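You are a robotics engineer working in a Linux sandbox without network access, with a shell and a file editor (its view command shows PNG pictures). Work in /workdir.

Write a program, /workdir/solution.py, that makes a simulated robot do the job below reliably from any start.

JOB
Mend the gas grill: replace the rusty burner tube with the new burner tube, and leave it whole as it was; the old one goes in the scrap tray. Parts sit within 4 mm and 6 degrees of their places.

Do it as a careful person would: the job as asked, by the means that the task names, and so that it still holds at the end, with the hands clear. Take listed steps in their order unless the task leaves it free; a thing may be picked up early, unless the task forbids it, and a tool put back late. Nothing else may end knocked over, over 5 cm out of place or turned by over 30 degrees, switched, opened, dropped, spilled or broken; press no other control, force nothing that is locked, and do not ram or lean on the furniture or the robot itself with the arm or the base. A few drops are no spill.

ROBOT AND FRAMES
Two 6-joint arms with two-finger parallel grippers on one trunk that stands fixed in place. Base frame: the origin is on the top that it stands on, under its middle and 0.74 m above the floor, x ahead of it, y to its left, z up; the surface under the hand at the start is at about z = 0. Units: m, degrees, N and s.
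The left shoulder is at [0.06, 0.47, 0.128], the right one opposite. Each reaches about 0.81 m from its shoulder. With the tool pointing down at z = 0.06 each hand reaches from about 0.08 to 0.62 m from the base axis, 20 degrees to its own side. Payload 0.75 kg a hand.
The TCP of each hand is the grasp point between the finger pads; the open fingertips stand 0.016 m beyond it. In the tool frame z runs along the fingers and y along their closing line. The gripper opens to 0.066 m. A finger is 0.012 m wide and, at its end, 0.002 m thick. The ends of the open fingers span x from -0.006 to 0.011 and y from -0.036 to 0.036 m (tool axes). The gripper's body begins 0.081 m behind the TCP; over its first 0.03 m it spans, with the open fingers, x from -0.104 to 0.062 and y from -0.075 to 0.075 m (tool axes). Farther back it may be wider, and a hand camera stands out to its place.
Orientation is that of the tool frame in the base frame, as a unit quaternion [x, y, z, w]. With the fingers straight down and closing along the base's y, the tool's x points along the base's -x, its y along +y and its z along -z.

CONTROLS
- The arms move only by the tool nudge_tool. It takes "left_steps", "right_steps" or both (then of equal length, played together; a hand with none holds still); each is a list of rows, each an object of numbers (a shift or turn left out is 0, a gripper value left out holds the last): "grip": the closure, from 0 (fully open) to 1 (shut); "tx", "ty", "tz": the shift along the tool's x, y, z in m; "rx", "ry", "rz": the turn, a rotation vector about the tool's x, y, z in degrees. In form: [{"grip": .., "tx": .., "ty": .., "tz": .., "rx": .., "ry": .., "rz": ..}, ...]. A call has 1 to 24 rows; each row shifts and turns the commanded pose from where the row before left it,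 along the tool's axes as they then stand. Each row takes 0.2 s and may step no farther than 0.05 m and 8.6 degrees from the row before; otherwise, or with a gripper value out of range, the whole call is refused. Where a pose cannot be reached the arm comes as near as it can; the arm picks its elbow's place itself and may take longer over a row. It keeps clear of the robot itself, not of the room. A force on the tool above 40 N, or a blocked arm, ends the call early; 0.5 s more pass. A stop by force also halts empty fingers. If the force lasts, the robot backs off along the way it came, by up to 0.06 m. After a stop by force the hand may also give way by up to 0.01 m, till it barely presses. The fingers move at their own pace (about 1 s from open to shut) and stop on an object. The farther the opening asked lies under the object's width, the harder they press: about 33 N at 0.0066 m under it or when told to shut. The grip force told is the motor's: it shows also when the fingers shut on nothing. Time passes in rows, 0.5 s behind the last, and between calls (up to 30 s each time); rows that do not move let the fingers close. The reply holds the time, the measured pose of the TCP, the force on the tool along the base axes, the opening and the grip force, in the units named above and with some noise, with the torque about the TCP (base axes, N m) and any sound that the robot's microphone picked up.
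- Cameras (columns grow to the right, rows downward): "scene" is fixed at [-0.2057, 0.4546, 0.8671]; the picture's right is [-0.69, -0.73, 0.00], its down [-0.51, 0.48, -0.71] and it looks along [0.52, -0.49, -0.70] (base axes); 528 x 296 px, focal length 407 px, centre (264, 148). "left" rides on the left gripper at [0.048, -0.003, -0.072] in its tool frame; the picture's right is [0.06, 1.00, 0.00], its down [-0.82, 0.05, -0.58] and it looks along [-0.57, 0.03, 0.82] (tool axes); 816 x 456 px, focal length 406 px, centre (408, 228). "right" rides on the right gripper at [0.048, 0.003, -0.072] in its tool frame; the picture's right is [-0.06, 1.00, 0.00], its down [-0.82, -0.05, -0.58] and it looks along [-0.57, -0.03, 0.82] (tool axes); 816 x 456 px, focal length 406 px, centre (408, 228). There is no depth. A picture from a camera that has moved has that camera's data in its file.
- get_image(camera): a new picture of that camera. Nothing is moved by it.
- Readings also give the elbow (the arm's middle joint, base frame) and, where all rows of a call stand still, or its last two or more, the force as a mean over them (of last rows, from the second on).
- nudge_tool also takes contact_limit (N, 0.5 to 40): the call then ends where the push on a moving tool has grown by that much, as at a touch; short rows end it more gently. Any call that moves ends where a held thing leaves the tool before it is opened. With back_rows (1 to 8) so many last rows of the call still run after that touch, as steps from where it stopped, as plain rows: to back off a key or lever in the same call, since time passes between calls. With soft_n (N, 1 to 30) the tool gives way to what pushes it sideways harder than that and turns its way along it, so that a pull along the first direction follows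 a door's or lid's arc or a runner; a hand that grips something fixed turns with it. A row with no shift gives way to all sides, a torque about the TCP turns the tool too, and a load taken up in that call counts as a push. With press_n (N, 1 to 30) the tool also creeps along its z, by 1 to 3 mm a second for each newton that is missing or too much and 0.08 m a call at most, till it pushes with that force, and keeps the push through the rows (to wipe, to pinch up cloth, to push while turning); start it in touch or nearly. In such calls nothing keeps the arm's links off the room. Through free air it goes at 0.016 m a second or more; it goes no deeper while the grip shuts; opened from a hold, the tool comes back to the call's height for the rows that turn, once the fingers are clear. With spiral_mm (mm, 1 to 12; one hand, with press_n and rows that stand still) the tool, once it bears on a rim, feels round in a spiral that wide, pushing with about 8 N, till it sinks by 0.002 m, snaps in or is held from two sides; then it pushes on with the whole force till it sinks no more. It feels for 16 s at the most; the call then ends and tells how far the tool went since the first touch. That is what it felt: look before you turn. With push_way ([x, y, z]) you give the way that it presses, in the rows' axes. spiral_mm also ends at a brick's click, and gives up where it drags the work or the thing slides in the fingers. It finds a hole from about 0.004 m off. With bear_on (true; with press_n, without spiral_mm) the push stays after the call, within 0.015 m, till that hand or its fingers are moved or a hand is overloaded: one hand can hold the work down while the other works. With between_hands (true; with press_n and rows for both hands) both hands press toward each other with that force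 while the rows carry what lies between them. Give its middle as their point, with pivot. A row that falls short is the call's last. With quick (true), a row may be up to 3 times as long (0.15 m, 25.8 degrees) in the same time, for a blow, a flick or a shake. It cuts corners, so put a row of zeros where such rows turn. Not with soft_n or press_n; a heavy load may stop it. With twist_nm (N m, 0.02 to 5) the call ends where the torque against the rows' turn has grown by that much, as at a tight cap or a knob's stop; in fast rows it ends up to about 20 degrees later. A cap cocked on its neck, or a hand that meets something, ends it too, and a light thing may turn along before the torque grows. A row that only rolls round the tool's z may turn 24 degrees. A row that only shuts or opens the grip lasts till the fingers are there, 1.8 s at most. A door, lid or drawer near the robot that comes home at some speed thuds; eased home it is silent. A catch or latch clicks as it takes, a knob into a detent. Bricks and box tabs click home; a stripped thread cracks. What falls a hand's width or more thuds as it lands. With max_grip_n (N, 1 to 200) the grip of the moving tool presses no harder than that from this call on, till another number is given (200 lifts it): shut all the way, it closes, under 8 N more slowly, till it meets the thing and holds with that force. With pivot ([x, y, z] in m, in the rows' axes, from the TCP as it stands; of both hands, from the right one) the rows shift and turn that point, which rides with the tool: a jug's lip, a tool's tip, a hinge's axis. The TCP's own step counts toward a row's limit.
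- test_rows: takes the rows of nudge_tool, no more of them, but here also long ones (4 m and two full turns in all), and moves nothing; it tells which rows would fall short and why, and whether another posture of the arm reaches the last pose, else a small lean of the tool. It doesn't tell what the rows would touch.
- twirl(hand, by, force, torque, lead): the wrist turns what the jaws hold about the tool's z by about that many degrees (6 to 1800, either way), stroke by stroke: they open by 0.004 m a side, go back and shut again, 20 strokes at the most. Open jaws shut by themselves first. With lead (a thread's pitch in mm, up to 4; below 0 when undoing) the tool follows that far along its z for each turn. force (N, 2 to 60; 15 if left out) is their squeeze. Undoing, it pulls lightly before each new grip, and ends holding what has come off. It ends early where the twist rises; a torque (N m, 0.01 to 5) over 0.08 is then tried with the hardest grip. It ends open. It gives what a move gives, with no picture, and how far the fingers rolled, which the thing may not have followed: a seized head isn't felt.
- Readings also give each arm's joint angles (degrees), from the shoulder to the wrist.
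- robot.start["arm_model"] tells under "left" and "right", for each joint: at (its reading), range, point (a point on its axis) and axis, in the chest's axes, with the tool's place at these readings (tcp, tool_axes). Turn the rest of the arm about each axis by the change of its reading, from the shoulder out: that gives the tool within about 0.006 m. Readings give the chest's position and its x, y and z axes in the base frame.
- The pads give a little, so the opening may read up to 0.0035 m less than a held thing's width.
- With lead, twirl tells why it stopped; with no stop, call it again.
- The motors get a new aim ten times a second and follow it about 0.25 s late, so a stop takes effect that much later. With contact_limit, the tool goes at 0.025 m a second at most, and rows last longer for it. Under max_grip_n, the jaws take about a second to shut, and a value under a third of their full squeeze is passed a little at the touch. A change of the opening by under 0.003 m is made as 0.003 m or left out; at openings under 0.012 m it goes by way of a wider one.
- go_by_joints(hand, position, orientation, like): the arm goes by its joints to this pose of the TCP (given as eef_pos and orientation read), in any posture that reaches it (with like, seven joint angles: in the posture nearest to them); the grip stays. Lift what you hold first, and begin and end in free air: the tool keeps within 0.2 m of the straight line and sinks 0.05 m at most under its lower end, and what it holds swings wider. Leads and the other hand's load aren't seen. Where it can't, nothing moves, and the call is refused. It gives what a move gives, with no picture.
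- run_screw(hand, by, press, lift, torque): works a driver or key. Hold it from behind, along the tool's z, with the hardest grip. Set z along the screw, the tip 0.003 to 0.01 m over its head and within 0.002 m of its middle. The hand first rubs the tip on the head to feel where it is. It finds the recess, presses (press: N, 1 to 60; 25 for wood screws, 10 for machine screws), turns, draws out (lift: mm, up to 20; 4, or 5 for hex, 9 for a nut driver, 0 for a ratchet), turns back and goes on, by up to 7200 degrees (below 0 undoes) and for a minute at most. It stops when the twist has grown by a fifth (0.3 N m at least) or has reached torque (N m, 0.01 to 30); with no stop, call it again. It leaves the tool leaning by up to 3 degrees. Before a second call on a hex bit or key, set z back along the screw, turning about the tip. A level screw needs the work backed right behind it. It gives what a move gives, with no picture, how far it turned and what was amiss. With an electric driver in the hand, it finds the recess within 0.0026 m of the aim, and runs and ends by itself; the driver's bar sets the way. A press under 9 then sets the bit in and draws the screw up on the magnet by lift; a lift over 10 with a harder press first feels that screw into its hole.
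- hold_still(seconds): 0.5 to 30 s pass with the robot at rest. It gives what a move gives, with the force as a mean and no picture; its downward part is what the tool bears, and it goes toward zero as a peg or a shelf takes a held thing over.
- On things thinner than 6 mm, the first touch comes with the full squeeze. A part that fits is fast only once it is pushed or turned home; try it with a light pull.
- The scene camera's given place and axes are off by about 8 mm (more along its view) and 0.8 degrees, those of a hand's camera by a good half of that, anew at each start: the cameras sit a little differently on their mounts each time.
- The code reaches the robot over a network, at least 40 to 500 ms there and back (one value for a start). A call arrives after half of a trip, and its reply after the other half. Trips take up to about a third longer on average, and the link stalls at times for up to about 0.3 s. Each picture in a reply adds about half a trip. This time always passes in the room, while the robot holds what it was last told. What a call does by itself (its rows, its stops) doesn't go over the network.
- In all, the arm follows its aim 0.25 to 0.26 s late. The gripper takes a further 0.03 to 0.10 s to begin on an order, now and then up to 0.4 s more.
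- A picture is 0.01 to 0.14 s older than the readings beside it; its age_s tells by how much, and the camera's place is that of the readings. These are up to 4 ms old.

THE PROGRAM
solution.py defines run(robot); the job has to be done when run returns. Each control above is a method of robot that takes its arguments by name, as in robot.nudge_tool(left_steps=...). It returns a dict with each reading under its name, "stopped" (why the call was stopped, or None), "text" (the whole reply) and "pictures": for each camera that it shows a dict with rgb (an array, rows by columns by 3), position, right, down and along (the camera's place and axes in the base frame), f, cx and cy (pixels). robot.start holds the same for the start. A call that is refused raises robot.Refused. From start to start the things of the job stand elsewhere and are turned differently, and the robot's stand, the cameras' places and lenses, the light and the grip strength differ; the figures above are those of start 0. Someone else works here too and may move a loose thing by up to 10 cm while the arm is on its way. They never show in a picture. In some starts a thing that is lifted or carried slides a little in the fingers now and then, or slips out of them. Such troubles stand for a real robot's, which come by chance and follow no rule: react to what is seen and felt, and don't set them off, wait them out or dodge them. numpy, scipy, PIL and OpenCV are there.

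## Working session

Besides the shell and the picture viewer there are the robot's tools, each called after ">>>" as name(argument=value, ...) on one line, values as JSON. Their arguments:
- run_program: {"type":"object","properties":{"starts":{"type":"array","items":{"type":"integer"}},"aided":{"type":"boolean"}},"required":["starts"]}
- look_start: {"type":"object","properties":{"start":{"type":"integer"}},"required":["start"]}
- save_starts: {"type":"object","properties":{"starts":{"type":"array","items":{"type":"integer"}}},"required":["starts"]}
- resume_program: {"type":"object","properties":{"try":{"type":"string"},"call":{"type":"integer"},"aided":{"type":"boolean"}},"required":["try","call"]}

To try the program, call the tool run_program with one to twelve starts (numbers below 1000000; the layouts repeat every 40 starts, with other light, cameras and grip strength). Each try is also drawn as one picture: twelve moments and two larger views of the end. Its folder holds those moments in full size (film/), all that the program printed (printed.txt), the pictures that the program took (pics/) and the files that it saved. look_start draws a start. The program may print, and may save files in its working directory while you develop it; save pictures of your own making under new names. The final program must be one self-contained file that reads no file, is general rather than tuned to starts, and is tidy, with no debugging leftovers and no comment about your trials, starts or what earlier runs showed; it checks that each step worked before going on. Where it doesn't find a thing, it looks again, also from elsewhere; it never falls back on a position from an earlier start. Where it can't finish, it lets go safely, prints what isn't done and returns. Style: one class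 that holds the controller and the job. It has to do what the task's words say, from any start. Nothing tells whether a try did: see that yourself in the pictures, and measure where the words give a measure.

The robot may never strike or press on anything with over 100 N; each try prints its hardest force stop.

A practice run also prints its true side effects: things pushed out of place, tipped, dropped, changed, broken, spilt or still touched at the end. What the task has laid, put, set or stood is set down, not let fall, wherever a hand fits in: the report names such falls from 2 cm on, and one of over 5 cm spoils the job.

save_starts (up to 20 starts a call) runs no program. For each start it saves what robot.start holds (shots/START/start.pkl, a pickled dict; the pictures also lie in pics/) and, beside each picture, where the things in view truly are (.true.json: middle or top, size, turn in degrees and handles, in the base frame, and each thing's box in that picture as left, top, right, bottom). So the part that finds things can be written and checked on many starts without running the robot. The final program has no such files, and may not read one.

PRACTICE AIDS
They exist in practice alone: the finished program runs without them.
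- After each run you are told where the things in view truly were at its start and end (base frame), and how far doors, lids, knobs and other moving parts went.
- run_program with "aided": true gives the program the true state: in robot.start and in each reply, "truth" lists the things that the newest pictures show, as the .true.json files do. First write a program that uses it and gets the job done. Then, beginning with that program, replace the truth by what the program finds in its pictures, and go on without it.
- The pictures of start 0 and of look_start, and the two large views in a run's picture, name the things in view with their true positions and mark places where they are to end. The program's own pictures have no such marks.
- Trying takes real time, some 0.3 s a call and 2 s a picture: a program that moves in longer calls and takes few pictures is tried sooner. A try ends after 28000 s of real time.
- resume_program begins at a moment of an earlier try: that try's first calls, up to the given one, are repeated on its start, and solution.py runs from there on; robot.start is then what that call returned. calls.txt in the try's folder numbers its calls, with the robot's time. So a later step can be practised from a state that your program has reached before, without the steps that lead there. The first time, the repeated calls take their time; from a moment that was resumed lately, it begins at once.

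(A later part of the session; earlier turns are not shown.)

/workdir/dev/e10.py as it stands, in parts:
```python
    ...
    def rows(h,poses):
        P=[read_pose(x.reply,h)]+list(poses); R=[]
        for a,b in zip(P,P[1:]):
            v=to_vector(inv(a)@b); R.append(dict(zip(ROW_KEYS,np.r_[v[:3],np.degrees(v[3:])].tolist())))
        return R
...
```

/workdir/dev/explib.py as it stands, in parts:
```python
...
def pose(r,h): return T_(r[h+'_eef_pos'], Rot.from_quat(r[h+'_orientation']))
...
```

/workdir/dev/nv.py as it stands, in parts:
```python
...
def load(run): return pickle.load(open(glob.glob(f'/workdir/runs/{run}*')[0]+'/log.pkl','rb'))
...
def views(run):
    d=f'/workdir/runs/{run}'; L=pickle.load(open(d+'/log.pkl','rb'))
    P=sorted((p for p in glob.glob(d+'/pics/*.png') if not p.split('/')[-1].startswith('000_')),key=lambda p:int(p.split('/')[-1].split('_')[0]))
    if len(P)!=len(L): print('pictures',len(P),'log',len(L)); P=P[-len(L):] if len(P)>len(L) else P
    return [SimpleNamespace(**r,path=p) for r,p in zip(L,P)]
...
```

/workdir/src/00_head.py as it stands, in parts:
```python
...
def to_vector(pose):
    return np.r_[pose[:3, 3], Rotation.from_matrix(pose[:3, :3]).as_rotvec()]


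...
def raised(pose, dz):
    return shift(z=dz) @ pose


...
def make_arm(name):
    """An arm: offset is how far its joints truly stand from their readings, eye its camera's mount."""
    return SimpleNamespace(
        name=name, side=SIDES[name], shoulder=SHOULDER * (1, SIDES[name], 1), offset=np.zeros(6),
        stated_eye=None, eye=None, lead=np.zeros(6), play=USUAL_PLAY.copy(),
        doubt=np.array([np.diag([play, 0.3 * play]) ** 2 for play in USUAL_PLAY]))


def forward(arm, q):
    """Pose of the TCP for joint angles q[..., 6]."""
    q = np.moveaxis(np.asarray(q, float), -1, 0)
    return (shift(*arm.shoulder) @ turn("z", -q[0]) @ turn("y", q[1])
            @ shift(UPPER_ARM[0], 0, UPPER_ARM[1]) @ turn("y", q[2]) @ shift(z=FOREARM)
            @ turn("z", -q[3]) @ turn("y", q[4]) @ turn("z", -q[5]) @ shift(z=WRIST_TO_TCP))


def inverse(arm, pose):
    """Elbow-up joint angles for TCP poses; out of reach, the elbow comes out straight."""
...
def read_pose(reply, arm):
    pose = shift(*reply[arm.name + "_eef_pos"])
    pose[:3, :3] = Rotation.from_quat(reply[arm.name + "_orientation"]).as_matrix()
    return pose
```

View /workdir/dev/a.png

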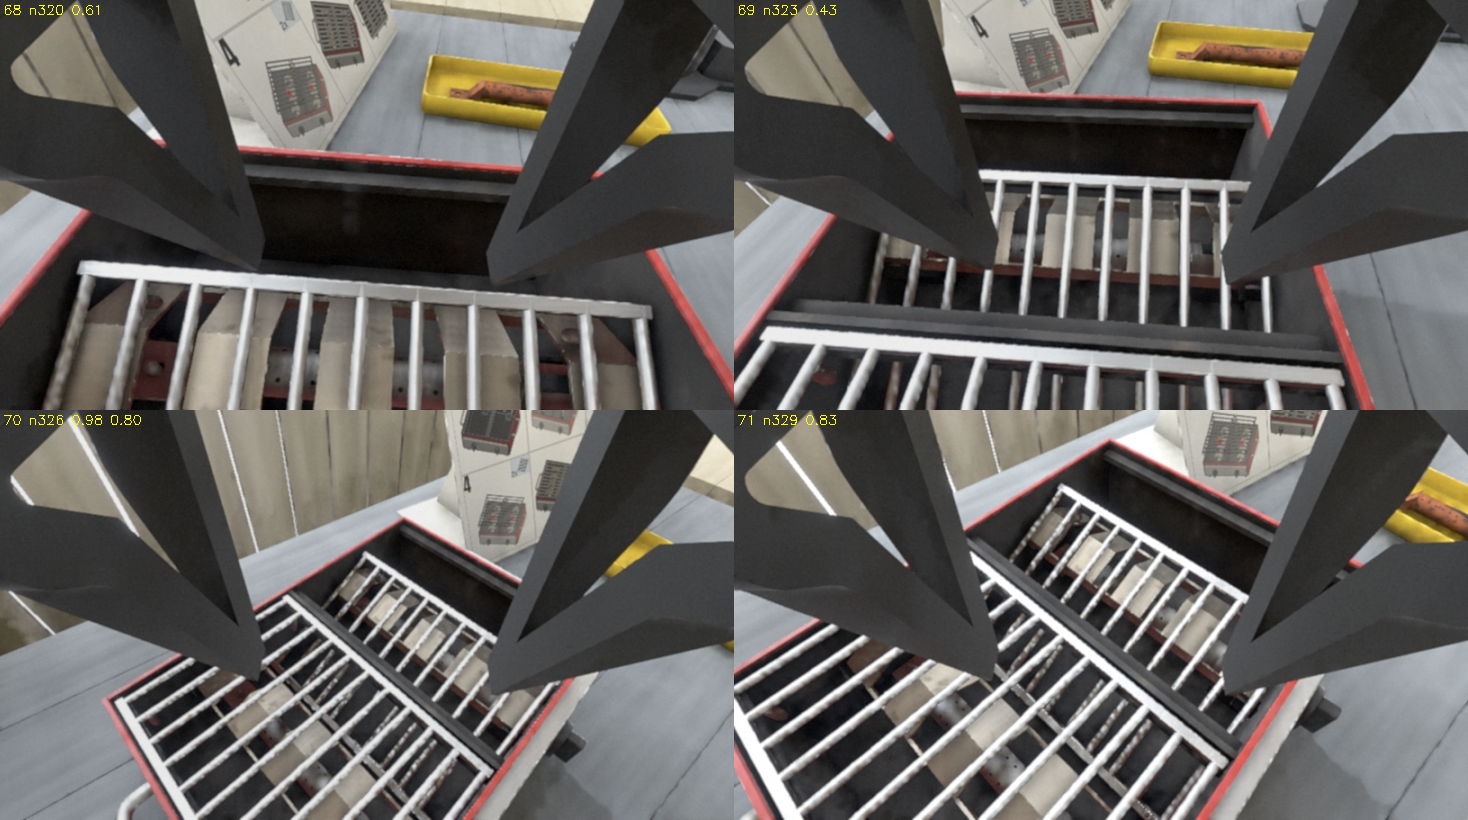

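```bash
cd /workdir; cat > dev/x1.py <<'EOF'

import pickle
np.set_printoptions(suppress=True,linewidth=220,precision=2)
def run(robot):
    arm=make_arm(NAME); R=[robot.start]
    R[0]=robot.hold_still(seconds=0.5)
    def J(): return np.array(R[0][arm.name+"_joint angles"])[[0,1,3,4,5,6]]*(arm.side,1,1,arm.side,1,arm.side)
    def Q(): return inverse(arm,read_pose(R[0],arm))
    q0=Q(); cmd=[np.zeros(6)]; D=[]
    def go(seq,tag):
        P=forward(arm,q0+np.array([cmd[0]]+list(seq))); rows=[]
        for a,b in zip(P,P[1:]):
            v=to_vector(inv(a)@b); rows.append(dict(zip(("tx","ty","tz","rx","ry","rz"),np.r_[v[:3],np.degrees(v[3:])].tolist())))
        R[0]=robot.nudge_tool(**{arm.name+"_steps":rows}); cmd[0]=np.array(seq[-1],float)
        D.append((tag,cmd[0],Q()-q0,J(),R[0]['t'],R[0][arm.name+'_ft_force'],R[0]['stopped']))
    def wait(s):
        R[0]=robot.hold_still(seconds=s); D.append(('wait',cmd[0],Q()-q0,J(),R[0]['t'],R[0][arm.name+'_ft_force'],None))
    up=inverse(arm,raised(read_pose(R[0],arm),0.04))-q0
    go([up*k/4 for k in range(1,5)],'up')
    A=np.array([0.6,1.6,1.0,0.6,0.6,0.6])
    for t in list(np.arange(0,1.01,0.125))+list(np.arange(1,-1.01,-0.125))[1:]+list(np.arange(-1,1.01,0.125))[1:]:
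        go([up+t*A],'sweep')
    wait(2); wait(10)
    P=np.array([0.18,0.8,0.38,0.13,0.14,0.12])
    for s in (1,-1,1,-1):
        go([up+s*A]*2,'jump')
    wait(5)
    for hp in (1,2):
        for amp in ((2.5,2.2,1.9,1.6,1.3,1.0,0.7,0.4),(1.6,1.5,1.4,1.3,1.2,1.1,1.0,0.9,0.8,0.7)):
            for s in (1,-1):
                go([up+s*A]*2,'side')
                go([up+(-1)**k*a*P for k,a in enumerate(amp) for _ in range(hp)]+[up]*2,'dither%d %.1f'%(hp,amp[0]))
    pickle.dump((q0,up,D),open('x1.pkl','wb'))
EOF
(cat src/00_head.py; echo 'NAME="left"'; cat dev/x1.py) > solution.py; python -c "import solution"
```

```text
(no output)
```

>>> resume_program(try="021_start111", call=302)

```text
start 111: the program ran to its end; ended at 754 s after 66 calls; force stops 0; side effects: gg grate r is still touched; picture: runs/022_start111/film.png
truly, at the start (base frame, m): gas grill middle [0.361, 0.198, 0.064], turned -81.0 degrees; burner tube middle [0.37, 0.284, 0.058], turned -81.0 degrees; heat shield middle [0.366, 0.283, 0.088], turned -81.0 degrees; grill grate middle [0.366, 0.283, 0.116], turned -81.0 degrees; burner tube middle [0.3, -0.111, 0.013], turned -101.0 degrees; heat shield middle [0.391, 0.117, 0.088], turned -81.0 degrees; grill grate middle [0.391, 0.117, 0.116], turned -81.0 degrees; rusty burner tube middle [0.395, 0.118, 0.058], turned -81.0 degrees; scrap tray middle [0.25, -0.285, 0.014], turned -90.0 degrees; leaflet middle [0.565, -0.278, 0.133], turned -94.0 degrees
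truly, at the end (base frame, m): gas grill middle [0.361, 0.198, 0.064], turned -81.0 degrees; heat shield middle [0.366, 0.283, 0.088], turned -81.0 degrees; grill grate middle [0.366, 0.283, 0.116], turned -81.0 degrees; burner tube middle [0.395, 0.117, 0.058], turned -81.0 degrees; heat shield middle [0.392, 0.116, 0.088], turned -81.0 degrees; grill grate middle [0.393, 0.12, 0.176], turned -81.0 degrees; rusty burner tube middle [0.246, -0.283, 0.017], turned -89.0 degrees; scrap tray middle [0.25, -0.285, 0.014], turned -90.0 degrees; leaflet middle [0.565, -0.278, 0.133], turned -94.0 degrees
```

```bash
cd /workdir; python - <<'EOF'
import pickle,numpy as np
np.set_printoptions(suppress=True,linewidth=220,precision=2,floatmode='fixed',sign=' ')
q0,up,D=pickle.load(open('runs/022_start111/x1.pkl','rb'))
print(q0,up)
for tag,c,q,J,t,F,st in D: print('%-12s %.1f'%(tag,t),c-up,q-up,'e',c-q,st or '')
EOF
```

```text
[ 42.23  20.68  75.76   9.37  79.13 -41.45] [ 0.00 -0.41 -7.03 -0.15  7.34  1.21]
up           647.0 [ 0.00  0.00  0.00  0.00  0.00  0.00] [-0.02  0.50  1.02  0.14 -0.58 -0.12] e [ 0.02 -0.50 -1.02 -0.14  0.58  0.12] 
sweep        648.0 [ 0.00  0.00  0.00  0.00  0.00  0.00] [-0.02  0.50  0.94  0.13 -0.51 -0.11] e [ 0.02 -0.50 -0.94 -0.13  0.51  0.11] 
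sweep        649.0 [ 0.07  0.20  0.12  0.07  0.08  0.07] [-0.05  0.49  0.91  0.14 -0.46 -0.13] e [ 0.13 -0.29 -0.78 -0.06  0.53  0.20] 
sweep        650.0 [ 0.15  0.40  0.25  0.15  0.15  0.15] [-0.05  0.52  0.84  0.14 -0.20 -0.10] e [ 0.20 -0.12 -0.59  0.01  0.35  0.25] 
sweep        651.0 [ 0.22  0.60  0.38  0.22  0.22  0.23] [-0.04  0.71  0.78  0.49  0.24 -0.08] e [ 0.27 -0.11 -0.41 -0.27 -0.01  0.31] 
sweep        652.0 [ 0.30  0.80  0.50  0.30  0.30  0.30] [-0.03  0.75  0.71  0.49  0.26 -0.07] e [ 0.33  0.05 -0.21 -0.19  0.04  0.37] 
sweep        653.0 [ 0.38  1.00  0.62  0.38  0.38  0.38] [-0.01  0.72  0.94  0.48  0.02  0.49] e [ 0.38  0.28 -0.32 -0.10  0.36 -0.12] 
sweep        654.1 [ 0.45  1.20  0.75  0.45  0.45  0.45] [ 0.08  0.97  0.88  0.72  0.16  0.40] e [ 0.37  0.23 -0.13 -0.27  0.29  0.05] 
sweep        655.0 [ 0.53  1.40  0.88  0.53  0.53  0.52] [ 0.16  1.46  0.91  0.73  0.42  0.62] e [ 0.37 -0.06 -0.04 -0.21  0.10 -0.09] 
sweep        656.0 [ 0.60  1.60  1.00  0.60  0.60  0.60] [ 0.36  1.59  0.73  0.73  0.67  0.85] e [ 0.24  0.01  0.27 -0.13 -0.07 -0.25] 
sweep        657.0 [ 0.53  1.40  0.88  0.53  0.53  0.52] [ 0.37  1.67  0.84  0.74  0.82  0.85] e [ 0.16 -0.27  0.03 -0.22 -0.29 -0.33] 
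sweep        658.1 [ 0.45  1.20  0.75  0.45  0.45  0.45] [ 0.42  1.72  0.78  0.63  0.84  0.75] e [ 0.03 -0.52 -0.03 -0.18 -0.39 -0.30] 
sweep        659.1 [ 0.38  1.00  0.62  0.38  0.38  0.38] [ 0.22  1.59  0.95  0.74  0.37  0.50] e [ 0.15 -0.59 -0.33 -0.36  0.01 -0.13] 
sweep        660.1 [ 0.30  0.80  0.50  0.30  0.30  0.30] [ 0.24  1.75  0.45  0.50  0.71  0.59] e [ 0.06 -0.95  0.05 -0.20 -0.41 -0.29] 
sweep        661.1 [ 0.22  0.60  0.38  0.22  0.22  0.23] [ 0.05  1.67  0.51  0.50  0.56  0.14] e [ 0.17 -1.07 -0.13 -0.28 -0.34  0.08] 
sweep        662.1 [ 0.15  0.40  0.25  0.15  0.15  0.15] [-0.10  1.65 -0.00  0.50  0.53  0.12] e [ 0.25 -1.25  0.25 -0.35 -0.38  0.03] 
sweep        663.1 [ 0.07  0.20  0.12  0.07  0.08  0.07] [-0.18  1.67 -0.17  0.38  0.23  0.03] e [ 0.26 -1.47  0.29 -0.31 -0.16  0.05] 
sweep        664.0 [ 0.00  0.00  0.00  0.00  0.00  0.00] [-0.19  1.69 -0.24  0.38  0.51  0.05] e [ 0.19 -1.69  0.24 -0.38 -0.51 -0.05] 
sweep        665.0 [-0.07 -0.20 -0.12 -0.08 -0.08 -0.07] [-0.14  1.58 -0.25  0.14  0.17  0.16] e [ 0.06 -1.78  0.12 -0.21 -0.24 -0.24] 
sweep        666.0 [-0.15 -0.40 -0.25 -0.15 -0.15 -0.15] [-0.18  1.57 -0.28  0.14  0.22 -0.04] e [ 0.03 -1.97  0.03 -0.29 -0.37 -0.11] 
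sweep        667.0 [-0.22 -0.60 -0.38 -0.22 -0.22 -0.22] [-0.22  1.25 -0.33  0.14 -0.09 -0.14] e [-0.01 -1.85 -0.04 -0.37 -0.14 -0.08] 
sweep        668.1 [-0.30 -0.80 -0.50 -0.30 -0.30 -0.30] [-0.24  1.19 -0.45  0.02  0.09  0.03] e [-0.06 -1.99 -0.05 -0.32 -0.39 -0.33] 
sweep        669.1 [-0.38 -1.00 -0.62 -0.38 -0.38 -0.38] [-0.52  0.97 -0.42  0.03 -0.03 -0.33] e [ 0.15 -1.97 -0.21 -0.41 -0.35 -0.04] 
sweep        670.1 [-0.45 -1.20 -0.75 -0.45 -0.45 -0.45] [-0.59  0.88 -0.64  0.04 -0.05 -0.45] e [ 0.14 -2.08 -0.11 -0.49 -0.40  0.00] 
sweep        671.0 [-0.53 -1.40 -0.88 -0.53 -0.53 -0.53] [-0.70  0.37 -0.57  0.05 -0.26 -0.71] e [ 0.18 -1.77 -0.30 -0.58 -0.27  0.18] 
sweep        672.0 [-0.60 -1.60 -1.00 -0.60 -0.60 -0.60] [-0.75  0.24 -0.73  0.05 -0.54 -0.76] e [ 0.15 -1.84 -0.27 -0.65 -0.06  0.16] 
sweep        673.0 [-0.53 -1.40 -0.88 -0.53 -0.53 -0.53] [-0.71  0.14 -0.64 -0.18 -0.66 -0.64] e [ 0.19 -1.54 -0.24 -0.34  0.13  0.11] 
sweep        674.0 [-0.45 -1.20 -0.75 -0.45 -0.45 -0.45] [-0.72  0.11 -0.68 -0.18 -0.46 -0.71] e [ 0.27 -1.31 -0.07 -0.27  0.01  0.26] 
sweep        675.2 [-0.38 -1.00 -0.62 -0.38 -0.38 -0.38] [-0.64  0.17 -0.81 -0.20 -0.07 -0.42] e [ 0.26 -1.17  0.19 -0.18 -0.30  0.05] 
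sweep        676.2 [-0.30 -0.80 -0.50 -0.30 -0.30 -0.30] [-0.64  0.19 -0.69 -0.09 -0.12 -0.28] e [ 0.34 -0.99  0.19 -0.21 -0.18 -0.02] 
sweep        677.2 [-0.22 -0.60 -0.38 -0.22 -0.22 -0.22] [-0.62  0.13 -0.35 -0.09 -0.28 -0.30] e [ 0.39 -0.73 -0.02 -0.14  0.05  0.07] 
sweep        678.2 [-0.15 -0.40 -0.25 -0.15 -0.15 -0.15] [-0.56  0.10 -0.30  0.14 -0.20 -0.24] e [ 0.41 -0.50  0.05 -0.29  0.05  0.09] 
sweep        679.2 [-0.07 -0.20 -0.12 -0.08 -0.08 -0.07] [-0.47  0.10 -0.23  0.13 -0.17 -0.06] e [ 0.39 -0.30  0.10 -0.21  0.10 -0.01] 
sweep        680.2 [ 0.00  0.00  0.00  0.00  0.00  0.00] [-0.27  0.05 -0.11  0.11 -0.16  0.21] e [ 0.27 -0.05  0.11 -0.11  0.16 -0.21] 
sweep        681.2 [ 0.07  0.20  0.12  0.07  0.08  0.07] [-0.18  0.21 -0.31  0.11  0.10  0.16] e [ 0.25 -0.01  0.44 -0.04 -0.03 -0.09] 
sweep        682.2 [ 0.15  0.40  0.25  0.15  0.15  0.15] [-0.17  0.38 -0.12  0.35  0.08  0.14] e [ 0.32  0.02  0.37 -0.20  0.07  0.01] 
sweep        683.4 [ 0.22  0.60  0.38  0.22  0.22  0.23] [-0.15  0.68  0.22  0.47  0.12  0.26] e [ 0.37 -0.08  0.15 -0.25  0.11 -0.04] 
sweep        684.4 [ 0.30  0.80  0.50  0.30  0.30  0.30] [-0.10  1.04  0.24  0.48  0.41  0.46] e [ 0.40 -0.24  0.26 -0.18 -0.11 -0.16] 
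sweep        685.4 [ 0.38  1.00  0.62  0.38  0.38  0.38] [ 0.08  1.13  0.23  0.48  0.42  0.47] e [ 0.30 -0.13  0.39 -0.10 -0.04 -0.10] 
sweep        686.4 [ 0.45  1.20  0.75  0.45  0.45  0.45] [ 0.07  1.49  0.34  0.72  0.53  0.42] e [ 0.38 -0.29  0.41 -0.27 -0.08  0.03] 
sweep        687.4 [ 0.53  1.40  0.88  0.53  0.53  0.52] [ 0.13  1.51  0.98  0.73  0.20  0.56] e [ 0.40 -0.11 -0.10 -0.21  0.32 -0.04] 
sweep        688.6 [ 0.60  1.60  1.00  0.60  0.60  0.60] [ 0.38  1.74  0.86  0.74  0.40  0.66] e [ 0.22 -0.14  0.14 -0.14  0.20 -0.06] 
wait         691.4 [ 0.60  1.60  1.00  0.60  0.60  0.60] [ 0.36  1.83  0.85  0.74  0.44  0.64] e [ 0.24 -0.23  0.15 -0.14  0.16 -0.04] 
wait         702.2 [ 0.60  1.60  1.00  0.60  0.60  0.60] [ 0.43  2.04  0.77  0.74  0.53  0.70] e [ 0.17 -0.44  0.23 -0.14  0.07 -0.10] 
jump         703.4 [ 0.60  1.60  1.00  0.60  0.60  0.60] [ 0.43  2.04  0.79  0.74  0.51  0.70] e [ 0.17 -0.44  0.21 -0.14  0.09 -0.10] 
jump         704.6 [-0.60 -1.60 -1.00 -0.60 -0.60 -0.60] [-0.88 -0.19  0.04 -0.06 -0.53 -0.58] e [ 0.28 -1.41 -1.04 -0.54 -0.07 -0.02] 
jump         705.8 [ 0.60  1.60  1.00  0.60  0.60  0.60] [ 0.32  0.97  1.42  0.73  0.28  0.44] e [ 0.28  0.63 -0.42 -0.13  0.32  0.16] 
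jump         707.0 [-0.60 -1.60 -1.00 -0.60 -0.60 -0.60] [-1.10 -0.66  0.83 -0.05 -0.83 -0.69] e [ 0.50 -0.94 -1.83 -0.55  0.23  0.09] 
wait         712.8 [-0.60 -1.60 -1.00 -0.60 -0.60 -0.60] [-1.08 -0.83  0.68 -0.04 -0.97 -0.73] e [ 0.48 -0.77 -1.68 -0.56  0.37  0.13] 
side         714.0 [ 0.60  1.60  1.00  0.60  0.60  0.60] [ 0.39  1.28  0.81  0.60  0.48  0.47] e [ 0.21  0.32  0.19 -0.00  0.12  0.13] 
dither1 2.5  716.8 [ 0.00  0.00  0.00  0.00  0.00  0.00] [-0.22  0.92 -0.31  0.25  0.20  0.06] e [ 0.22 -0.92  0.31 -0.25 -0.20 -0.06] 
side         718.0 [-0.60 -1.60 -1.00 -0.60 -0.60 -0.60] [-0.71  0.75 -1.29 -0.07  0.06 -0.49] e [ 0.11 -2.35  0.29 -0.53 -0.66 -0.11] 
dither1 2.5  720.8 [ 0.00  0.00  0.00  0.00  0.00  0.00] [-0.24  0.90  0.35  0.13 -0.34  0.27] e [ 0.24 -0.90 -0.35 -0.13  0.34 -0.27] 
side         722.0 [ 0.60  1.60  1.00  0.60  0.60  0.60] [ 0.31  1.75  0.67  0.74  0.39  0.27] e [ 0.29 -0.15  0.33 -0.14  0.21  0.33] 
dither1 1.6  725.2 [ 0.00  0.00  0.00  0.00  0.00  0.00] [-0.30  1.18  0.36  0.27  0.09  0.06] e [ 0.30 -1.18 -0.36 -0.27 -0.09 -0.06] 
side         726.4 [-0.60 -1.60 -1.00 -0.60 -0.60 -0.60] [-0.63 -0.07 -0.19  0.03 -0.45 -0.49] e [ 0.03 -1.53 -0.81 -0.63 -0.15 -0.11] 
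dither1 1.6  729.6 [ 0.00  0.00  0.00  0.00  0.00  0.00] [-0.21  0.35  0.28  0.25 -0.15 -0.12] e [ 0.21 -0.35 -0.28 -0.25  0.15  0.12] 
side         730.8 [ 0.60  1.60  1.00  0.60  0.60  0.60] [ 0.19  1.70  0.51  0.84  0.47  0.51] e [ 0.41 -0.10  0.49 -0.24  0.13  0.09] 
dither2 2.5  735.2 [ 0.00  0.00  0.00  0.00  0.00  0.00] [-0.22  0.70  0.63  0.37 -0.18  0.14] e [ 0.22 -0.70 -0.63 -0.37  0.18 -0.14] 
side         736.4 [-0.60 -1.60 -1.00 -0.60 -0.60 -0.60] [-0.77  0.15 -0.58  0.04 -0.17 -0.42] e [ 0.17 -1.75 -0.42 -0.64 -0.43 -0.18] 
dither2 2.5  740.8 [ 0.00  0.00  0.00  0.00  0.00  0.00] [-0.06  1.00  0.23  0.24 -0.23  0.46] e [ 0.06 -1.00 -0.23 -0.24  0.23 -0.46] 
side         742.0 [ 0.60  1.60  1.00  0.60  0.60  0.60] [ 0.06  1.37  1.25  0.85 -0.02  0.29] e [ 0.54  0.23 -0.25 -0.25  0.62  0.31] 
dither2 1.6  747.2 [ 0.00  0.00  0.00  0.00  0.00  0.00] [-0.14  0.55  0.71  0.24 -0.26  0.38] e [ 0.14 -0.55 -0.71 -0.24  0.26 -0.38] 
side         748.4 [-0.60 -1.60 -1.00 -0.60 -0.60 -0.60] [-0.88 -0.34  0.56  0.06 -1.02 -0.57] e [ 0.28 -1.26 -1.56 -0.66  0.42 -0.03] 
dither2 1.6  753.6 [ 0.00  0.00  0.00  0.00  0.00  0.00] [-0.15  0.97  0.03  0.36 -0.20  0.07] e [ 0.15 -0.97 -0.03 -0.36  0.20 -0.07] 
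```

```bash
cd /workdir; python - <<'EOF'
import pickle,numpy as np
import matplotlib
EOF
python - <<'EOF'
import pickle,numpy as np
np.set_printoptions(suppress=True,linewidth=220,precision=2,floatmode='fixed',sign=' ')
q0,up,D=pickle.load(open('runs/022_start111/x1.pkl','rb'))
J0=np.mean([J-q for _,c,q,J,*_ in D],0); print(J0-q0)
for tag,c,q,J,t,F,st in D: print('%-12s'%(tag),c-up,J-J0-up,'J-q',J-J0-q,np.array(F))
EOF
```

```text
[ 0.01  0.01  0.03 -0.04 -0.01 -0.05]
up           [ 0.00  0.00  0.00  0.00  0.00  0.00] [-0.05  0.51  1.04  0.22 -0.55 -0.12] J-q [-0.02  0.01  0.02  0.08  0.03  0.01] [-2.20  1.00 -5.20]
sweep        [ 0.00  0.00  0.00  0.00  0.00  0.00] [-0.05  0.51  0.94  0.22 -0.45 -0.12] J-q [-0.02  0.01 -0.01  0.09  0.06 -0.01] [-1.70  1.30 -5.10]
sweep        [ 0.07  0.20  0.12  0.07  0.08  0.07] [-0.05  0.51  0.94  0.22 -0.45 -0.12] J-q [ 0.01  0.03  0.03  0.08  0.00  0.01] [-0.10  0.00 -4.10]
sweep        [ 0.15  0.40  0.25  0.15  0.15  0.15] [-0.05  0.51  0.94  0.22 -0.25 -0.12] J-q [ 0.00 -0.01  0.09  0.08 -0.05 -0.01] [-2.30  1.70 -4.10]
sweep        [ 0.22  0.60  0.38  0.22  0.22  0.23] [-0.05  0.71  0.84  0.42  0.25 -0.12] J-q [-0.00  0.01  0.05 -0.07  0.01 -0.03] [-3.80  2.90 -4.70]
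sweep        [ 0.30  0.80  0.50  0.30  0.30  0.30] [-0.05  0.71  0.74  0.42  0.25 -0.12] J-q [-0.01 -0.04  0.02 -0.07 -0.02 -0.05] [-0.40  1.40 -3.60]
sweep        [ 0.38  1.00  0.62  0.38  0.38  0.38] [ 0.05  0.81  0.74  0.42  0.25  0.58] J-q [ 0.06  0.10 -0.21 -0.06  0.23  0.09] [-1.00  1.70 -3.30]
sweep        [ 0.45  1.20  0.75  0.45  0.45  0.45] [ 0.05  1.01  0.84  0.72  0.25  0.28] J-q [-0.03  0.04 -0.05  0.00  0.09 -0.12] [ 0.50  1.40 -2.60]
sweep        [ 0.53  1.40  0.88  0.53  0.53  0.52] [ 0.15  1.51  0.84  0.72  0.45  0.58] J-q [-0.00  0.05 -0.07 -0.01  0.02 -0.04] [-1.30  2.70 -3.80]
sweep        [ 0.60  1.60  1.00  0.60  0.60  0.60] [ 0.35  1.51  0.84  0.72  0.45  0.78] J-q [-0.01 -0.08  0.11 -0.01 -0.22 -0.07] [ 0.20  0.10 -2.40]
sweep        [ 0.53  1.40  0.88  0.53  0.53  0.52] [ 0.35  1.71  0.84  0.72  0.75  0.78] J-q [-0.01  0.04 -0.01 -0.02 -0.07 -0.07] [-2.40  1.70 -4.70]
sweep        [ 0.45  1.20  0.75  0.45  0.45  0.45] [ 0.35  1.71  0.84  0.72  0.75  0.78] J-q [-0.06 -0.00  0.06  0.09 -0.10  0.04] [-1.50  1.80 -3.60]
sweep        [ 0.38  1.00  0.62  0.38  0.38  0.38] [ 0.25  1.71  0.74  0.72  0.55  0.48] J-q [ 0.03  0.12 -0.22 -0.02  0.18 -0.02] [-2.00  1.40 -5.40]
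sweep        [ 0.30  0.80  0.50  0.30  0.30  0.30] [ 0.25  1.71  0.54  0.52  0.65  0.48] J-q [ 0.02 -0.04  0.09  0.02 -0.06 -0.10] [-1.80  1.50 -5.20]
sweep        [ 0.22  0.60  0.38  0.22  0.22  0.23] [ 0.05  1.71  0.44  0.52  0.55  0.18] J-q [ 0.00  0.04 -0.07  0.02 -0.01  0.04] [ 0.70 -0.20 -4.20]
sweep        [ 0.15  0.40  0.25  0.15  0.15  0.15] [-0.15  1.71 -0.06  0.52  0.65  0.08] J-q [-0.05  0.06 -0.06  0.02  0.12 -0.04] [-2.00  1.60 -5.30]
sweep        [ 0.07  0.20  0.12  0.07  0.08  0.07] [-0.15  1.71 -0.16  0.32  0.25  0.08] J-q [ 0.04  0.04  0.01 -0.06  0.02  0.06] [ 2.30 -2.70 -2.50]
sweep        [ 0.00  0.00  0.00  0.00  0.00  0.00] [-0.15  1.61 -0.16  0.32  0.45  0.08] J-q [ 0.04 -0.08  0.08 -0.06 -0.07  0.03] [ 0.60 -0.50 -5.40]
sweep        [-0.07 -0.20 -0.12 -0.08 -0.08 -0.07] [-0.15  1.51 -0.16  0.22  0.15  0.08] J-q [-0.01 -0.06  0.09  0.08 -0.02 -0.08] [ 3.90 -4.30 -3.70]
sweep        [-0.15 -0.40 -0.25 -0.15 -0.15 -0.15] [-0.15  1.51 -0.16  0.12  0.15  0.08] J-q [ 0.04 -0.06  0.12 -0.02 -0.08  0.12] [ 2.60 -1.60 -4.60]
sweep        [-0.22 -0.60 -0.38 -0.22 -0.22 -0.22] [-0.25  1.21 -0.36  0.02 -0.05 -0.02] J-q [-0.03 -0.04 -0.03 -0.12  0.03  0.13] [ 3.70 -3.00 -4.30]
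sweep        [-0.30 -0.80 -0.50 -0.30 -0.30 -0.30] [-0.25  1.11 -0.36  0.02  0.05 -0.12] J-q [-0.01 -0.07  0.09 -0.00 -0.04 -0.15] [-0.40 -1.00 -6.20]
sweep        [-0.38 -1.00 -0.62 -0.38 -0.38 -0.38] [-0.55  1.01 -0.46  0.02 -0.05 -0.32] J-q [-0.02  0.04 -0.05 -0.01 -0.03  0.02] [ 0.90 -1.20 -6.20]
sweep        [-0.45 -1.20 -0.75 -0.45 -0.45 -0.45] [-0.55  0.91 -0.66  0.02 -0.05 -0.42] J-q [ 0.04  0.03 -0.03 -0.02 -0.01  0.03] [ 0.60 -0.40 -5.00]
sweep        [-0.53 -1.40 -0.88 -0.53 -0.53 -0.53] [-0.75  0.41 -0.66  0.02 -0.25 -0.72] J-q [-0.04  0.05 -0.09 -0.03  0.00 -0.01] [ 3.20 -2.60 -4.60]
sweep        [-0.60 -1.60 -1.00 -0.60 -0.60 -0.60] [-0.75  0.21 -0.76  0.02 -0.55 -0.62] J-q [ 0.00 -0.03 -0.04 -0.03 -0.01  0.14] [ 2.80 -2.30 -2.50]
sweep        [-0.53 -1.40 -0.88 -0.53 -0.53 -0.53] [-0.75  0.21 -0.76 -0.18 -0.55 -0.62] J-q [-0.03  0.08 -0.12  0.00  0.10  0.02] [ 0.30 -1.20 -5.30]
sweep        [-0.45 -1.20 -0.75 -0.45 -0.45 -0.45] [-0.75  0.21 -0.76 -0.18 -0.35 -0.62] J-q [-0.03  0.10 -0.08  0.00  0.11  0.09] [ 0.30  0.00 -3.80]
sweep        [-0.38 -1.00 -0.62 -0.38 -0.38 -0.38] [-0.65  0.11 -0.76 -0.18 -0.05 -0.42] J-q [-0.01 -0.06  0.05  0.02  0.02  0.01] [ 0.40 -1.10 -4.10]
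sweep        [-0.30 -0.80 -0.50 -0.30 -0.30 -0.30] [-0.65  0.11 -0.66 -0.18 -0.15 -0.32] J-q [-0.01 -0.08  0.02 -0.09 -0.04 -0.04] [ 0.00 -0.60 -4.40]
sweep        [-0.22 -0.60 -0.38 -0.22 -0.22 -0.22] [-0.65  0.11 -0.36 -0.18 -0.25 -0.32] J-q [-0.03 -0.01 -0.01 -0.09  0.02 -0.02] [ 3.00 -2.00 -1.90]
sweep        [-0.15 -0.40 -0.25 -0.15 -0.15 -0.15] [-0.55  0.11 -0.36  0.12 -0.15 -0.22] J-q [ 0.02  0.01 -0.07 -0.02  0.05  0.02] [ 0.60  0.00 -3.00]
sweep        [-0.07 -0.20 -0.12 -0.08 -0.08 -0.07] [-0.45  0.11 -0.26  0.22 -0.15 -0.12] J-q [ 0.02  0.02 -0.03  0.09  0.02 -0.05] [ 1.40 -1.70 -1.80]
sweep        [ 0.00  0.00  0.00  0.00  0.00  0.00] [-0.35  0.11 -0.26  0.12 -0.05  0.18] J-q [-0.08  0.06 -0.15  0.01  0.11 -0.03] [-1.90  1.50 -3.90]
sweep        [ 0.07  0.20  0.12  0.07  0.08  0.07] [-0.15  0.11 -0.16  0.12 -0.05  0.18] J-q [ 0.03 -0.10  0.15  0.01 -0.16  0.02] [ 0.20  0.10 -2.60]
sweep        [ 0.15  0.40  0.25  0.15  0.15  0.15] [-0.15  0.41 -0.16  0.32  0.15  0.18] J-q [ 0.02  0.04 -0.04 -0.03  0.06  0.05] [ 0.10  0.10 -2.50]
sweep        [ 0.22  0.60  0.38  0.22  0.22  0.23] [-0.15  0.71  0.24  0.52  0.15  0.18] J-q [ 0.00  0.04  0.01  0.05  0.03 -0.08] [-0.20  1.00 -4.00]
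sweep        [ 0.30  0.80  0.50  0.30  0.30  0.30] [-0.15  1.01  0.34  0.52  0.35  0.48] J-q [-0.04 -0.02  0.10  0.04 -0.07  0.02] [-2.50  1.50 -4.10]
sweep        [ 0.38  1.00  0.62  0.38  0.38  0.38] [ 0.05  1.11  0.34  0.52  0.35  0.48] J-q [-0.02 -0.02  0.10  0.04 -0.07  0.01] [-0.90  0.90 -3.80]
sweep        [ 0.45  1.20  0.75  0.45  0.45  0.45] [ 0.05  1.51  0.34  0.72  0.55  0.48] J-q [-0.01  0.02 -0.00 -0.00  0.02  0.06] [-1.30  1.10 -3.00]
sweep        [ 0.53  1.40  0.88  0.53  0.53  0.52] [ 0.15  1.51  0.94  0.72  0.25  0.58] J-q [ 0.03  0.01 -0.04 -0.01  0.04  0.02] [ 1.00 -0.70 -2.90]
sweep        [ 0.60  1.60  1.00  0.60  0.60  0.60] [ 0.35  1.61  0.94  0.72  0.35  0.58] J-q [-0.02 -0.12  0.07 -0.02 -0.06 -0.08] [-1.80  2.20 -3.20]
wait         [ 0.60  1.60  1.00  0.60  0.60  0.60] [ 0.35  1.81  0.94  0.72  0.35  0.68] J-q [-0.01 -0.01  0.08 -0.02 -0.10  0.05] [-1.00  1.50 -4.50]
wait         [ 0.60  1.60  1.00  0.60  0.60  0.60] [ 0.45  1.91  0.84  0.72  0.45  0.68] J-q [ 0.03 -0.12  0.07 -0.02 -0.09 -0.02] [-1.40  1.10 -3.80]
jump         [ 0.60  1.60  1.00  0.60  0.60  0.60] [ 0.45  1.91  0.84  0.72  0.45  0.68] J-q [ 0.03 -0.13  0.05 -0.02 -0.07 -0.01] [-1.40  0.90 -3.70]
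jump         [-0.60 -1.60 -1.00 -0.60 -0.60 -0.60] [-0.85 -0.19  0.04 -0.08 -0.45 -0.52] J-q [ 0.03  0.00 -0.00 -0.01  0.08  0.06] [ 0.50 -1.70 -5.70]
jump         [ 0.60  1.60  1.00  0.60  0.60  0.60] [ 0.35  0.91  1.44  0.72  0.35  0.48] J-q [ 0.04 -0.06  0.01 -0.01  0.06  0.04] [ 0.50  0.40 -2.90]
jump         [-0.60 -1.60 -1.00 -0.60 -0.60 -0.60] [-1.15 -0.69  0.84  0.02 -0.85 -0.72] J-q [-0.05 -0.02  0.00  0.07 -0.03 -0.03] [ 0.80  0.00 -4.20]
wait         [-0.60 -1.60 -1.00 -0.60 -0.60 -0.60] [-1.15 -0.89  0.74  0.02 -1.05 -0.82] J-q [-0.06 -0.05  0.06  0.06 -0.09 -0.08] [ 1.40 -1.10 -4.60]
side         [ 0.60  1.60  1.00  0.60  0.60  0.60] [ 0.35  1.31  0.84  0.72  0.45  0.38] J-q [-0.03  0.04  0.03  0.12 -0.03 -0.09] [-0.90  0.10 -2.50]
dither1 2.5  [ 0.00  0.00  0.00  0.00  0.00  0.00] [-0.25  0.91 -0.26  0.22  0.15  0.08] J-q [-0.02 -0.01  0.04 -0.03 -0.05  0.02] [ 0.70 -1.00 -4.00]
side         [-0.60 -1.60 -1.00 -0.60 -0.60 -0.60] [-0.75  0.71 -1.36 -0.08  0.05 -0.52] J-q [-0.04 -0.04 -0.08 -0.00 -0.02 -0.02] [ 1.50 -0.60 -5.80]
dither1 2.5  [ 0.00  0.00  0.00  0.00  0.00  0.00] [-0.25  1.01  0.24  0.12 -0.25  0.28] J-q [-0.00  0.11 -0.12 -0.01  0.09  0.01] [ 2.20 -3.10 -2.60]
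side         [ 0.60  1.60  1.00  0.60  0.60  0.60] [ 0.35  1.71  0.74  0.72  0.35  0.38] J-q [ 0.05 -0.04  0.07 -0.02 -0.04  0.11] [ 0.30  0.80 -2.50]
dither1 1.6  [ 0.00  0.00  0.00  0.00  0.00  0.00] [-0.25  1.21  0.34  0.32  0.05 -0.02] J-q [ 0.05  0.04 -0.02  0.05 -0.04 -0.08] [ 1.40  0.00 -4.30]
side         [-0.60 -1.60 -1.00 -0.60 -0.60 -0.60] [-0.65 -0.09 -0.06  0.02 -0.55 -0.52] J-q [-0.01 -0.02  0.13 -0.01 -0.10 -0.03] [-0.80 -1.20 -5.30]
dither1 1.6  [ 0.00  0.00  0.00  0.00  0.00  0.00] [-0.25  0.41  0.24  0.32 -0.05 -0.12] J-q [-0.03  0.06 -0.04  0.07  0.10  0.00] [-1.70  1.10 -4.50]
side         [ 0.60  1.60  1.00  0.60  0.60  0.60] [ 0.25  1.71  0.54  0.82  0.45  0.48] J-q [ 0.06  0.01  0.02 -0.02 -0.02 -0.03] [ 0.20 -1.00 -3.00]
dither2 2.5  [ 0.00  0.00  0.00  0.00  0.00  0.00] [-0.15  0.71  0.64  0.32 -0.15  0.18] J-q [ 0.07  0.01  0.01 -0.05  0.02  0.05] [-0.40 -0.40 -4.20]
side         [-0.60 -1.60 -1.00 -0.60 -0.60 -0.60] [-0.75  0.11 -0.46  0.02 -0.25 -0.42] J-q [ 0.02 -0.04  0.11 -0.02 -0.09  0.01] [ 0.80 -0.40 -6.10]
dither2 2.5  [ 0.00  0.00  0.00  0.00  0.00  0.00] [-0.05  1.01  0.24  0.22 -0.15  0.38] J-q [ 0.02  0.01  0.00 -0.02  0.08 -0.08] [ 1.70 -1.70 -3.20]
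side         [ 0.60  1.60  1.00  0.60  0.60  0.60] [ 0.05  1.41  1.14  0.92  0.05  0.28] J-q [-0.00  0.05 -0.11  0.07  0.06 -0.01] [-1.50  0.50 -3.00]
dither2 1.6  [ 0.00  0.00  0.00  0.00  0.00  0.00] [-0.15  0.61  0.64  0.22 -0.25  0.38] J-q [-0.01  0.06 -0.08 -0.02  0.00  0.00] [ 0.70 -0.50 -3.20]
side         [-0.60 -1.60 -1.00 -0.60 -0.60 -0.60] [-0.85 -0.29  0.44  0.02 -0.85 -0.42] J-q [ 0.04  0.06 -0.12 -0.04  0.16  0.16] [ 1.50 -0.80 -4.90]
dither2 1.6  [ 0.00  0.00  0.00  0.00  0.00  0.00] [-0.15  0.91  0.04  0.32 -0.25  0.08] J-q [ 0.00 -0.06  0.00 -0.04 -0.06  0.01] [ 0.50 -0.90 -3.60]Traceback (most recent call last):
  File "<stdin>", line 2, in <module>
ModuleNotFoundError: No module named 'matplotlib'
```

```bash
cd /workdir; cat > dev/x2.py <<'EOF'

import pickle
np.set_printoptions(suppress=True,linewidth=220,precision=2)
def run(robot):
    arm=make_arm(NAME); R=[robot.hold_still(seconds=0.5)]
    def Q(): return inverse(arm,read_pose(R[0],arm))
    def J(): return np.array(R[0][arm.name+"_joint angles"])[[0,1,3,4,5,6]]*(arm.side,1,1,arm.side,1,arm.side)
    q0=Q(); cmd=[np.zeros(6)]; D=[]
    def go(seq,tag):
        P=forward(arm,q0+np.array([cmd[0]]+list(seq))); rows=[]
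        for a,b in zip(P,P[1:]):
            v=to_vector(inv(a)@b); rows.append(dict(zip(("tx","ty","tz","rx","ry","rz"),np.r_[v[:3],np.degrees(v[3:])].tolist())))
        R[0]=robot.nudge_tool(**{arm.name+"_steps":rows}); cmd[0]=np.array(seq[-1],float)
        D.append((tag,cmd[0],Q()-q0,J(),R[0]['t'],np.array(R[0][arm.name+'_eef_pos']),R[0]['stopped']))
    up=inverse(arm,raised(read_pose(R[0],arm),0.06))-q0
    go([up*k/4 for k in range(1,5)],'up')
    A=np.array([0.8,1.8,1.2,0.6,0.6,0.6]); B=np.array([0.8,1.8,-2.4,0.6,0.6,0.6])
    prof={'one':[[1,1]],'ten':[list(np.linspace(-1,1,11)[1:])+[1]],'taper':[[0.8,0.85,0.9,0.95,1,1]],'twocalls':[[0.8,0.8],[1,1]],'twenty':[list(np.linspace(-1,1,23)[1:])+[1]],'onewait':[[1]*10]}
    for name,V in (('A',A),('B',B)):
        for k,calls in prof.items():
            if name=='B' and k not in ('one','ten'): continue
            for rep in range(8):
                for s in (1,-1):
                    for i,c in enumerate(calls): go([up+s*t*V for t in c],(name,k,s,i==len(calls)-1))
    pickle.dump((q0,up,D),open('x1.pkl','wb'))
EOF
(cat src/00_head.py; echo 'NAME="left"'; cat dev/x2.py) > solution.py; python -c "import solution"
```

```text
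(no output)
```

>>> resume_program(try="021_start111", call=302)

```text
start 111: the program ran to its end; ended at 984 s after 146 calls; force stops 0; side effects: gg grate r is still touched; picture: runs/023_start111/film.png
truly, at the start (base frame, m): gas grill middle [0.361, 0.198, 0.064], turned -81.0 degrees; burner tube middle [0.37, 0.284, 0.058], turned -81.0 degrees; heat shield middle [0.366, 0.283, 0.088], turned -81.0 degrees; grill grate middle [0.366, 0.283, 0.116], turned -81.0 degrees; burner tube middle [0.3, -0.111, 0.013], turned -101.0 degrees; heat shield middle [0.391, 0.117, 0.088], turned -81.0 degrees; grill grate middle [0.391, 0.117, 0.116], turned -81.0 degrees; rusty burner tube middle [0.395, 0.118, 0.058], turned -81.0 degrees; scrap tray middle [0.25, -0.285, 0.014], turned -90.0 degrees; leaflet middle [0.565, -0.278, 0.133], turned -94.0 degrees
truly, at the end (base frame, m): gas grill middle [0.361, 0.198, 0.064], turned -81.0 degrees; burner tube middle [0.37, 0.284, 0.058], turned -81.0 degrees; heat shield middle [0.366, 0.283, 0.088], turned -81.0 degrees; grill grate middle [0.366, 0.283, 0.116], turned -81.0 degrees; burner tube middle [0.395, 0.117, 0.058], turned -81.0 degrees; heat shield middle [0.392, 0.116, 0.088], turned -81.0 degrees; grill grate middle [0.392, 0.14, 0.189], turned -80.0 degrees; rusty burner tube middle [0.246, -0.283, 0.017], turned -89.0 degrees; scrap tray middle [0.25, -0.285, 0.014], turned -90.0 degrees; leaflet middle [0.565, -0.278, 0.133], turned -94.0 degrees
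```

```bash
cd /workdir; python - <<'EOF'
import pickle,numpy as np,glob
np.set_printoptions(suppress=True,linewidth=220,precision=2,floatmode='fixed',sign=' ')
q0,up,D=pickle.load(open('runs/023_start111/x1.pkl','rb'))
G={}
for tag,c,q,J,t,p,st in D[1:]:
    if tag[3]: G.setdefault(tag[:3],[]).append((c-q,p))
b=np.radians(-q0[0]); R=np.array([[np.cos(b),np.sin(b),0],[-np.sin(b),np.cos(b),0],[0,0,1]])
for k,v in G.items():
    e=np.array([a for a,_ in v]); p=np.array([a for _,a in v])@R.T*1e3
    print('%-24s'%str(k),'e',e.mean(0)[:3],'sd',e.std(0)[:3],'pos sd',p.std(0),'radial',(p-p.mean(0))[:,0])
EOF
```

```text
('A', 'one', 1)          e [ 0.30  0.07  0.28] sd [ 0.18  0.41  0.68] pos sd [ 1.86  1.21  2.20] radial [ 0.32  0.08  0.62 -0.96 -0.90 -2.91 -0.38  4.12]
('A', 'one', -1)         e [ 0.43 -1.68 -0.49] sd [ 0.17  0.15  0.39] pos sd [ 0.71  1.25  1.49] radial [ 0.83 -0.66 -0.46  0.97 -1.06 -0.02  0.73 -0.33]
('A', 'ten', 1)          e [ 0.20 -0.40  0.88] sd [ 0.11  0.32  0.52] pos sd [ 1.16  0.61  0.84] radial [-1.51 -1.45 -0.31 -0.14  0.82 -0.15  0.44  2.30]
('A', 'ten', -1)         e [ 0.10 -2.25  0.17] sd [ 0.13  0.27  0.46] pos sd [ 1.37  0.61  1.21] radial [-2.82  0.03 -0.31 -0.44 -0.75  1.44  1.60  1.25]
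('A', 'taper', 1)        e [ 0.23 -0.72  1.25] sd [ 0.07  0.20  0.31] pos sd [ 0.30  0.73  1.29] radial [-0.08 -0.10  0.12 -0.25  0.29 -0.43 -0.14  0.59]
('A', 'taper', -1)       e [ 0.10 -2.62  0.96] sd [ 0.07  0.18  0.31] pos sd [ 0.80  0.44  1.80] radial [ 0.40  0.15 -0.12 -0.88 -0.36 -0.92  1.78 -0.05]
('A', 'twocalls', 1)     e [ 0.39 -0.77  1.29] sd [ 0.13  0.20  0.31] pos sd [ 0.97  0.93  1.97] radial [ 0.66 -0.49 -0.57 -1.50  1.53  0.33 -0.93  0.95]
('A', 'twocalls', -1)    e [ 0.14 -2.62  0.70] sd [ 0.09  0.33  0.63] pos sd [ 1.07  0.68  1.45] radial [-0.41  0.67 -2.31 -0.23  0.12 -0.13  1.65  0.64]
('A', 'twenty', 1)       e [ 0.68  0.53 -0.95] sd [ 0.27  0.74  1.31] pos sd [ 3.26  2.23  1.25] radial [ 4.88  3.74  2.42  0.27 -0.48 -2.52 -4.15 -4.16]
('A', 'twenty', -1)      e [ 0.60 -1.18 -1.71] sd [ 0.24  0.79  1.27] pos sd [ 3.31  1.81  0.57] radial [ 4.94  3.69  1.65  0.95 -1.57 -0.59 -3.53 -5.52]
('A', 'onewait', 1)      e [ 1.07  2.02 -3.31] sd [ 0.11  0.36  0.44] pos sd [ 1.60  0.92  1.91] radial [-0.34  1.11 -0.28 -1.55 -1.33 -2.16  2.30  2.24]
('A', 'onewait', -1)     e [ 1.12  0.31 -3.67] sd [ 0.13  0.45  0.40] pos sd [ 1.91  0.80  2.24] radial [-0.18 -0.88 -0.99 -1.23 -1.73 -1.44  3.39  3.07]
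('B', 'one', 1)          e [ 1.02  1.78 -4.00] sd [ 0.18  0.15  0.28] pos sd [ 0.56  1.29  0.37] radial [-0.09  0.71 -0.37  0.23  0.21  0.77 -0.94 -0.51]
('B', 'one', -1)         e [ 1.14 -0.15 -2.90] sd [ 0.11  0.18  0.22] pos sd [ 0.71  0.73  0.63] radial [ 0.45  0.62 -0.44  1.13 -0.95  0.38 -0.27 -0.91]
('B', 'ten', 1)          e [ 1.14  1.89 -3.97] sd [ 0.07  0.10  0.20] pos sd [ 0.48  0.55  0.75] radial [-0.20  0.60  0.36  0.79 -0.43 -0.62 -0.19 -0.31]
('B', 'ten', -1)         e [ 1.02 -0.00 -3.00] sd [ 0.12  0.09  0.19] pos sd [ 0.42  0.64  0.62] radial [ 0.24 -0.33  0.28  0.56 -0.15 -0.43  0.46 -0.64]
```

```bash
cd /workdir; cat > solution.py <<'EOF'
def run(robot):
    robot.hold_still(seconds=0.5)
    r=robot.get_image(camera="left")
    print([ (t['name'],t.get('centre'),t.get('yaw'),t.get('tilt')) for t in r['truth'] if 'grate' in t['name'] or 'gas' in t['name']])
EOF
sed -n 314,320p runs/021_start111/calls.txt; cd dev; python - <<'EOF'
from nv import *
V=views('021_start111')
for i,v in enumerate(V):
    if 75<v.n<230: print(i,v.n,v.cam,np.round(v.pose[:3,3],2),end='; ')
EOF
```

```text
314 660.5 s nudge_tool
315 663.1 s nudge_tool
316 664.5 s nudge_tool
317 665.7 s nudge_tool
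318 668.5 s nudge_tool
319 669.5 s nudge_tool
320 669.8 s get_image
20 76 left [0.38 0.18 0.24]; 21 82 left [0.43 0.64 0.23]; 22 85 left [0.44 0.64 0.11]; 23 92 left [0.43 0.64 0.25]; 24 96 left [0.33 0.11 0.22]; 25 99 left [0.32 0.1  0.18]; 26 105 left [0.32 0.1  0.15]; 27 108 left [0.32 0.1  0.22]; 28 113 left [0.14 0.23 0.22]; 29 116 left [0.15 0.23 0.09]; 30 123 left [0.14 0.23 0.22]; 31 127 left [0.32 0.1  0.22]; 32 130 left [0.32 0.1  0.16]; 33 136 left [0.32 0.1  0.13]; 34 139 left [0.32 0.1  0.22]; 35 144 left [0.21 0.03 0.23]; 36 147 left [0.21 0.03 0.1 ]; 37 154 left [0.21 0.03 0.23]; 38 161 right [0.21 0.01 0.21]; 39 164 right [0.21 0.   0.11]; 40 172 right [0.2  0.   0.07]; 41 175 right [0.21 0.01 0.22]; 42 181 right [ 0.18 -0.27  0.22]; 43 184 right [ 0.18 -0.27  0.09]; 44 191 right [ 0.18 -0.27  0.22]; 45 194 right [ 0.17 -0.36  0.31]; 46 199 left [ 0.21 -0.07  0.23]; 47 202 left [ 0.22 -0.09  0.12]; 48 210 left [ 0.22 -0.09  0.09]; 49 213 left [ 0.21 -0.07  0.23]; 50 217 left [0.31 0.11 0.23]; 51 222 left [0.32 0.1  0.16]; 52 228 left [0.32 0.11 0.13]; 
```

>>> resume_program(try="021_start111", call=316, aided=true)

```text
start 111: the program ran to its end; ended at 666 s after 2 calls; force stops 0; side effects: gg grate r is still touched; picture: runs/024_start111/film.png
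truly, at the start (base frame, m): gas grill middle [0.361, 0.198, 0.064], turned -81.0 degrees; burner tube middle [0.37, 0.284, 0.058], turned -81.0 degrees; heat shield middle [0.366, 0.283, 0.088], turned -81.0 degrees; grill grate middle [0.366, 0.283, 0.116], turned -81.0 degrees; burner tube middle [0.3, -0.111, 0.013], turned -101.0 degrees; heat shield middle [0.391, 0.117, 0.088], turned -81.0 degrees; grill grate middle [0.391, 0.117, 0.116], turned -81.0 degrees; rusty burner tube middle [0.395, 0.118, 0.058], turned -81.0 degrees; scrap tray middle [0.25, -0.285, 0.014], turned -90.0 degrees; leaflet middle [0.565, -0.278, 0.133], turned -94.0 degrees
truly, at the end (base frame, m): gas grill middle [0.361, 0.198, 0.064], turned -81.0 degrees; burner tube middle [0.37, 0.284, 0.058], turned -81.0 degrees; heat shield middle [0.366, 0.283, 0.088], turned -81.0 degrees; grill grate middle [0.366, 0.283, 0.116], turned -81.0 degrees; burner tube middle [0.395, 0.117, 0.058], turned -81.0 degrees; heat shield middle [0.392, 0.116, 0.088], turned -81.0 degrees; grill grate middle [0.39, 0.11, 0.127], turned -82.0 degrees; rusty burner tube middle [0.246, -0.283, 0.017], turned -89.0 degrees; scrap tray middle [0.25, -0.285, 0.014], turned -90.0 degrees; leaflet middle [0.565, -0.278, 0.133], turned -94.0 degrees
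[('gas grill', [0.361, 0.198, 0.064], -81.0, 0), ('grill grate', [0.366, 0.283, 0.116], -81.0, 0), ('grill grate', [0.39, 0.11, 0.127], -82.0, 12)]
```

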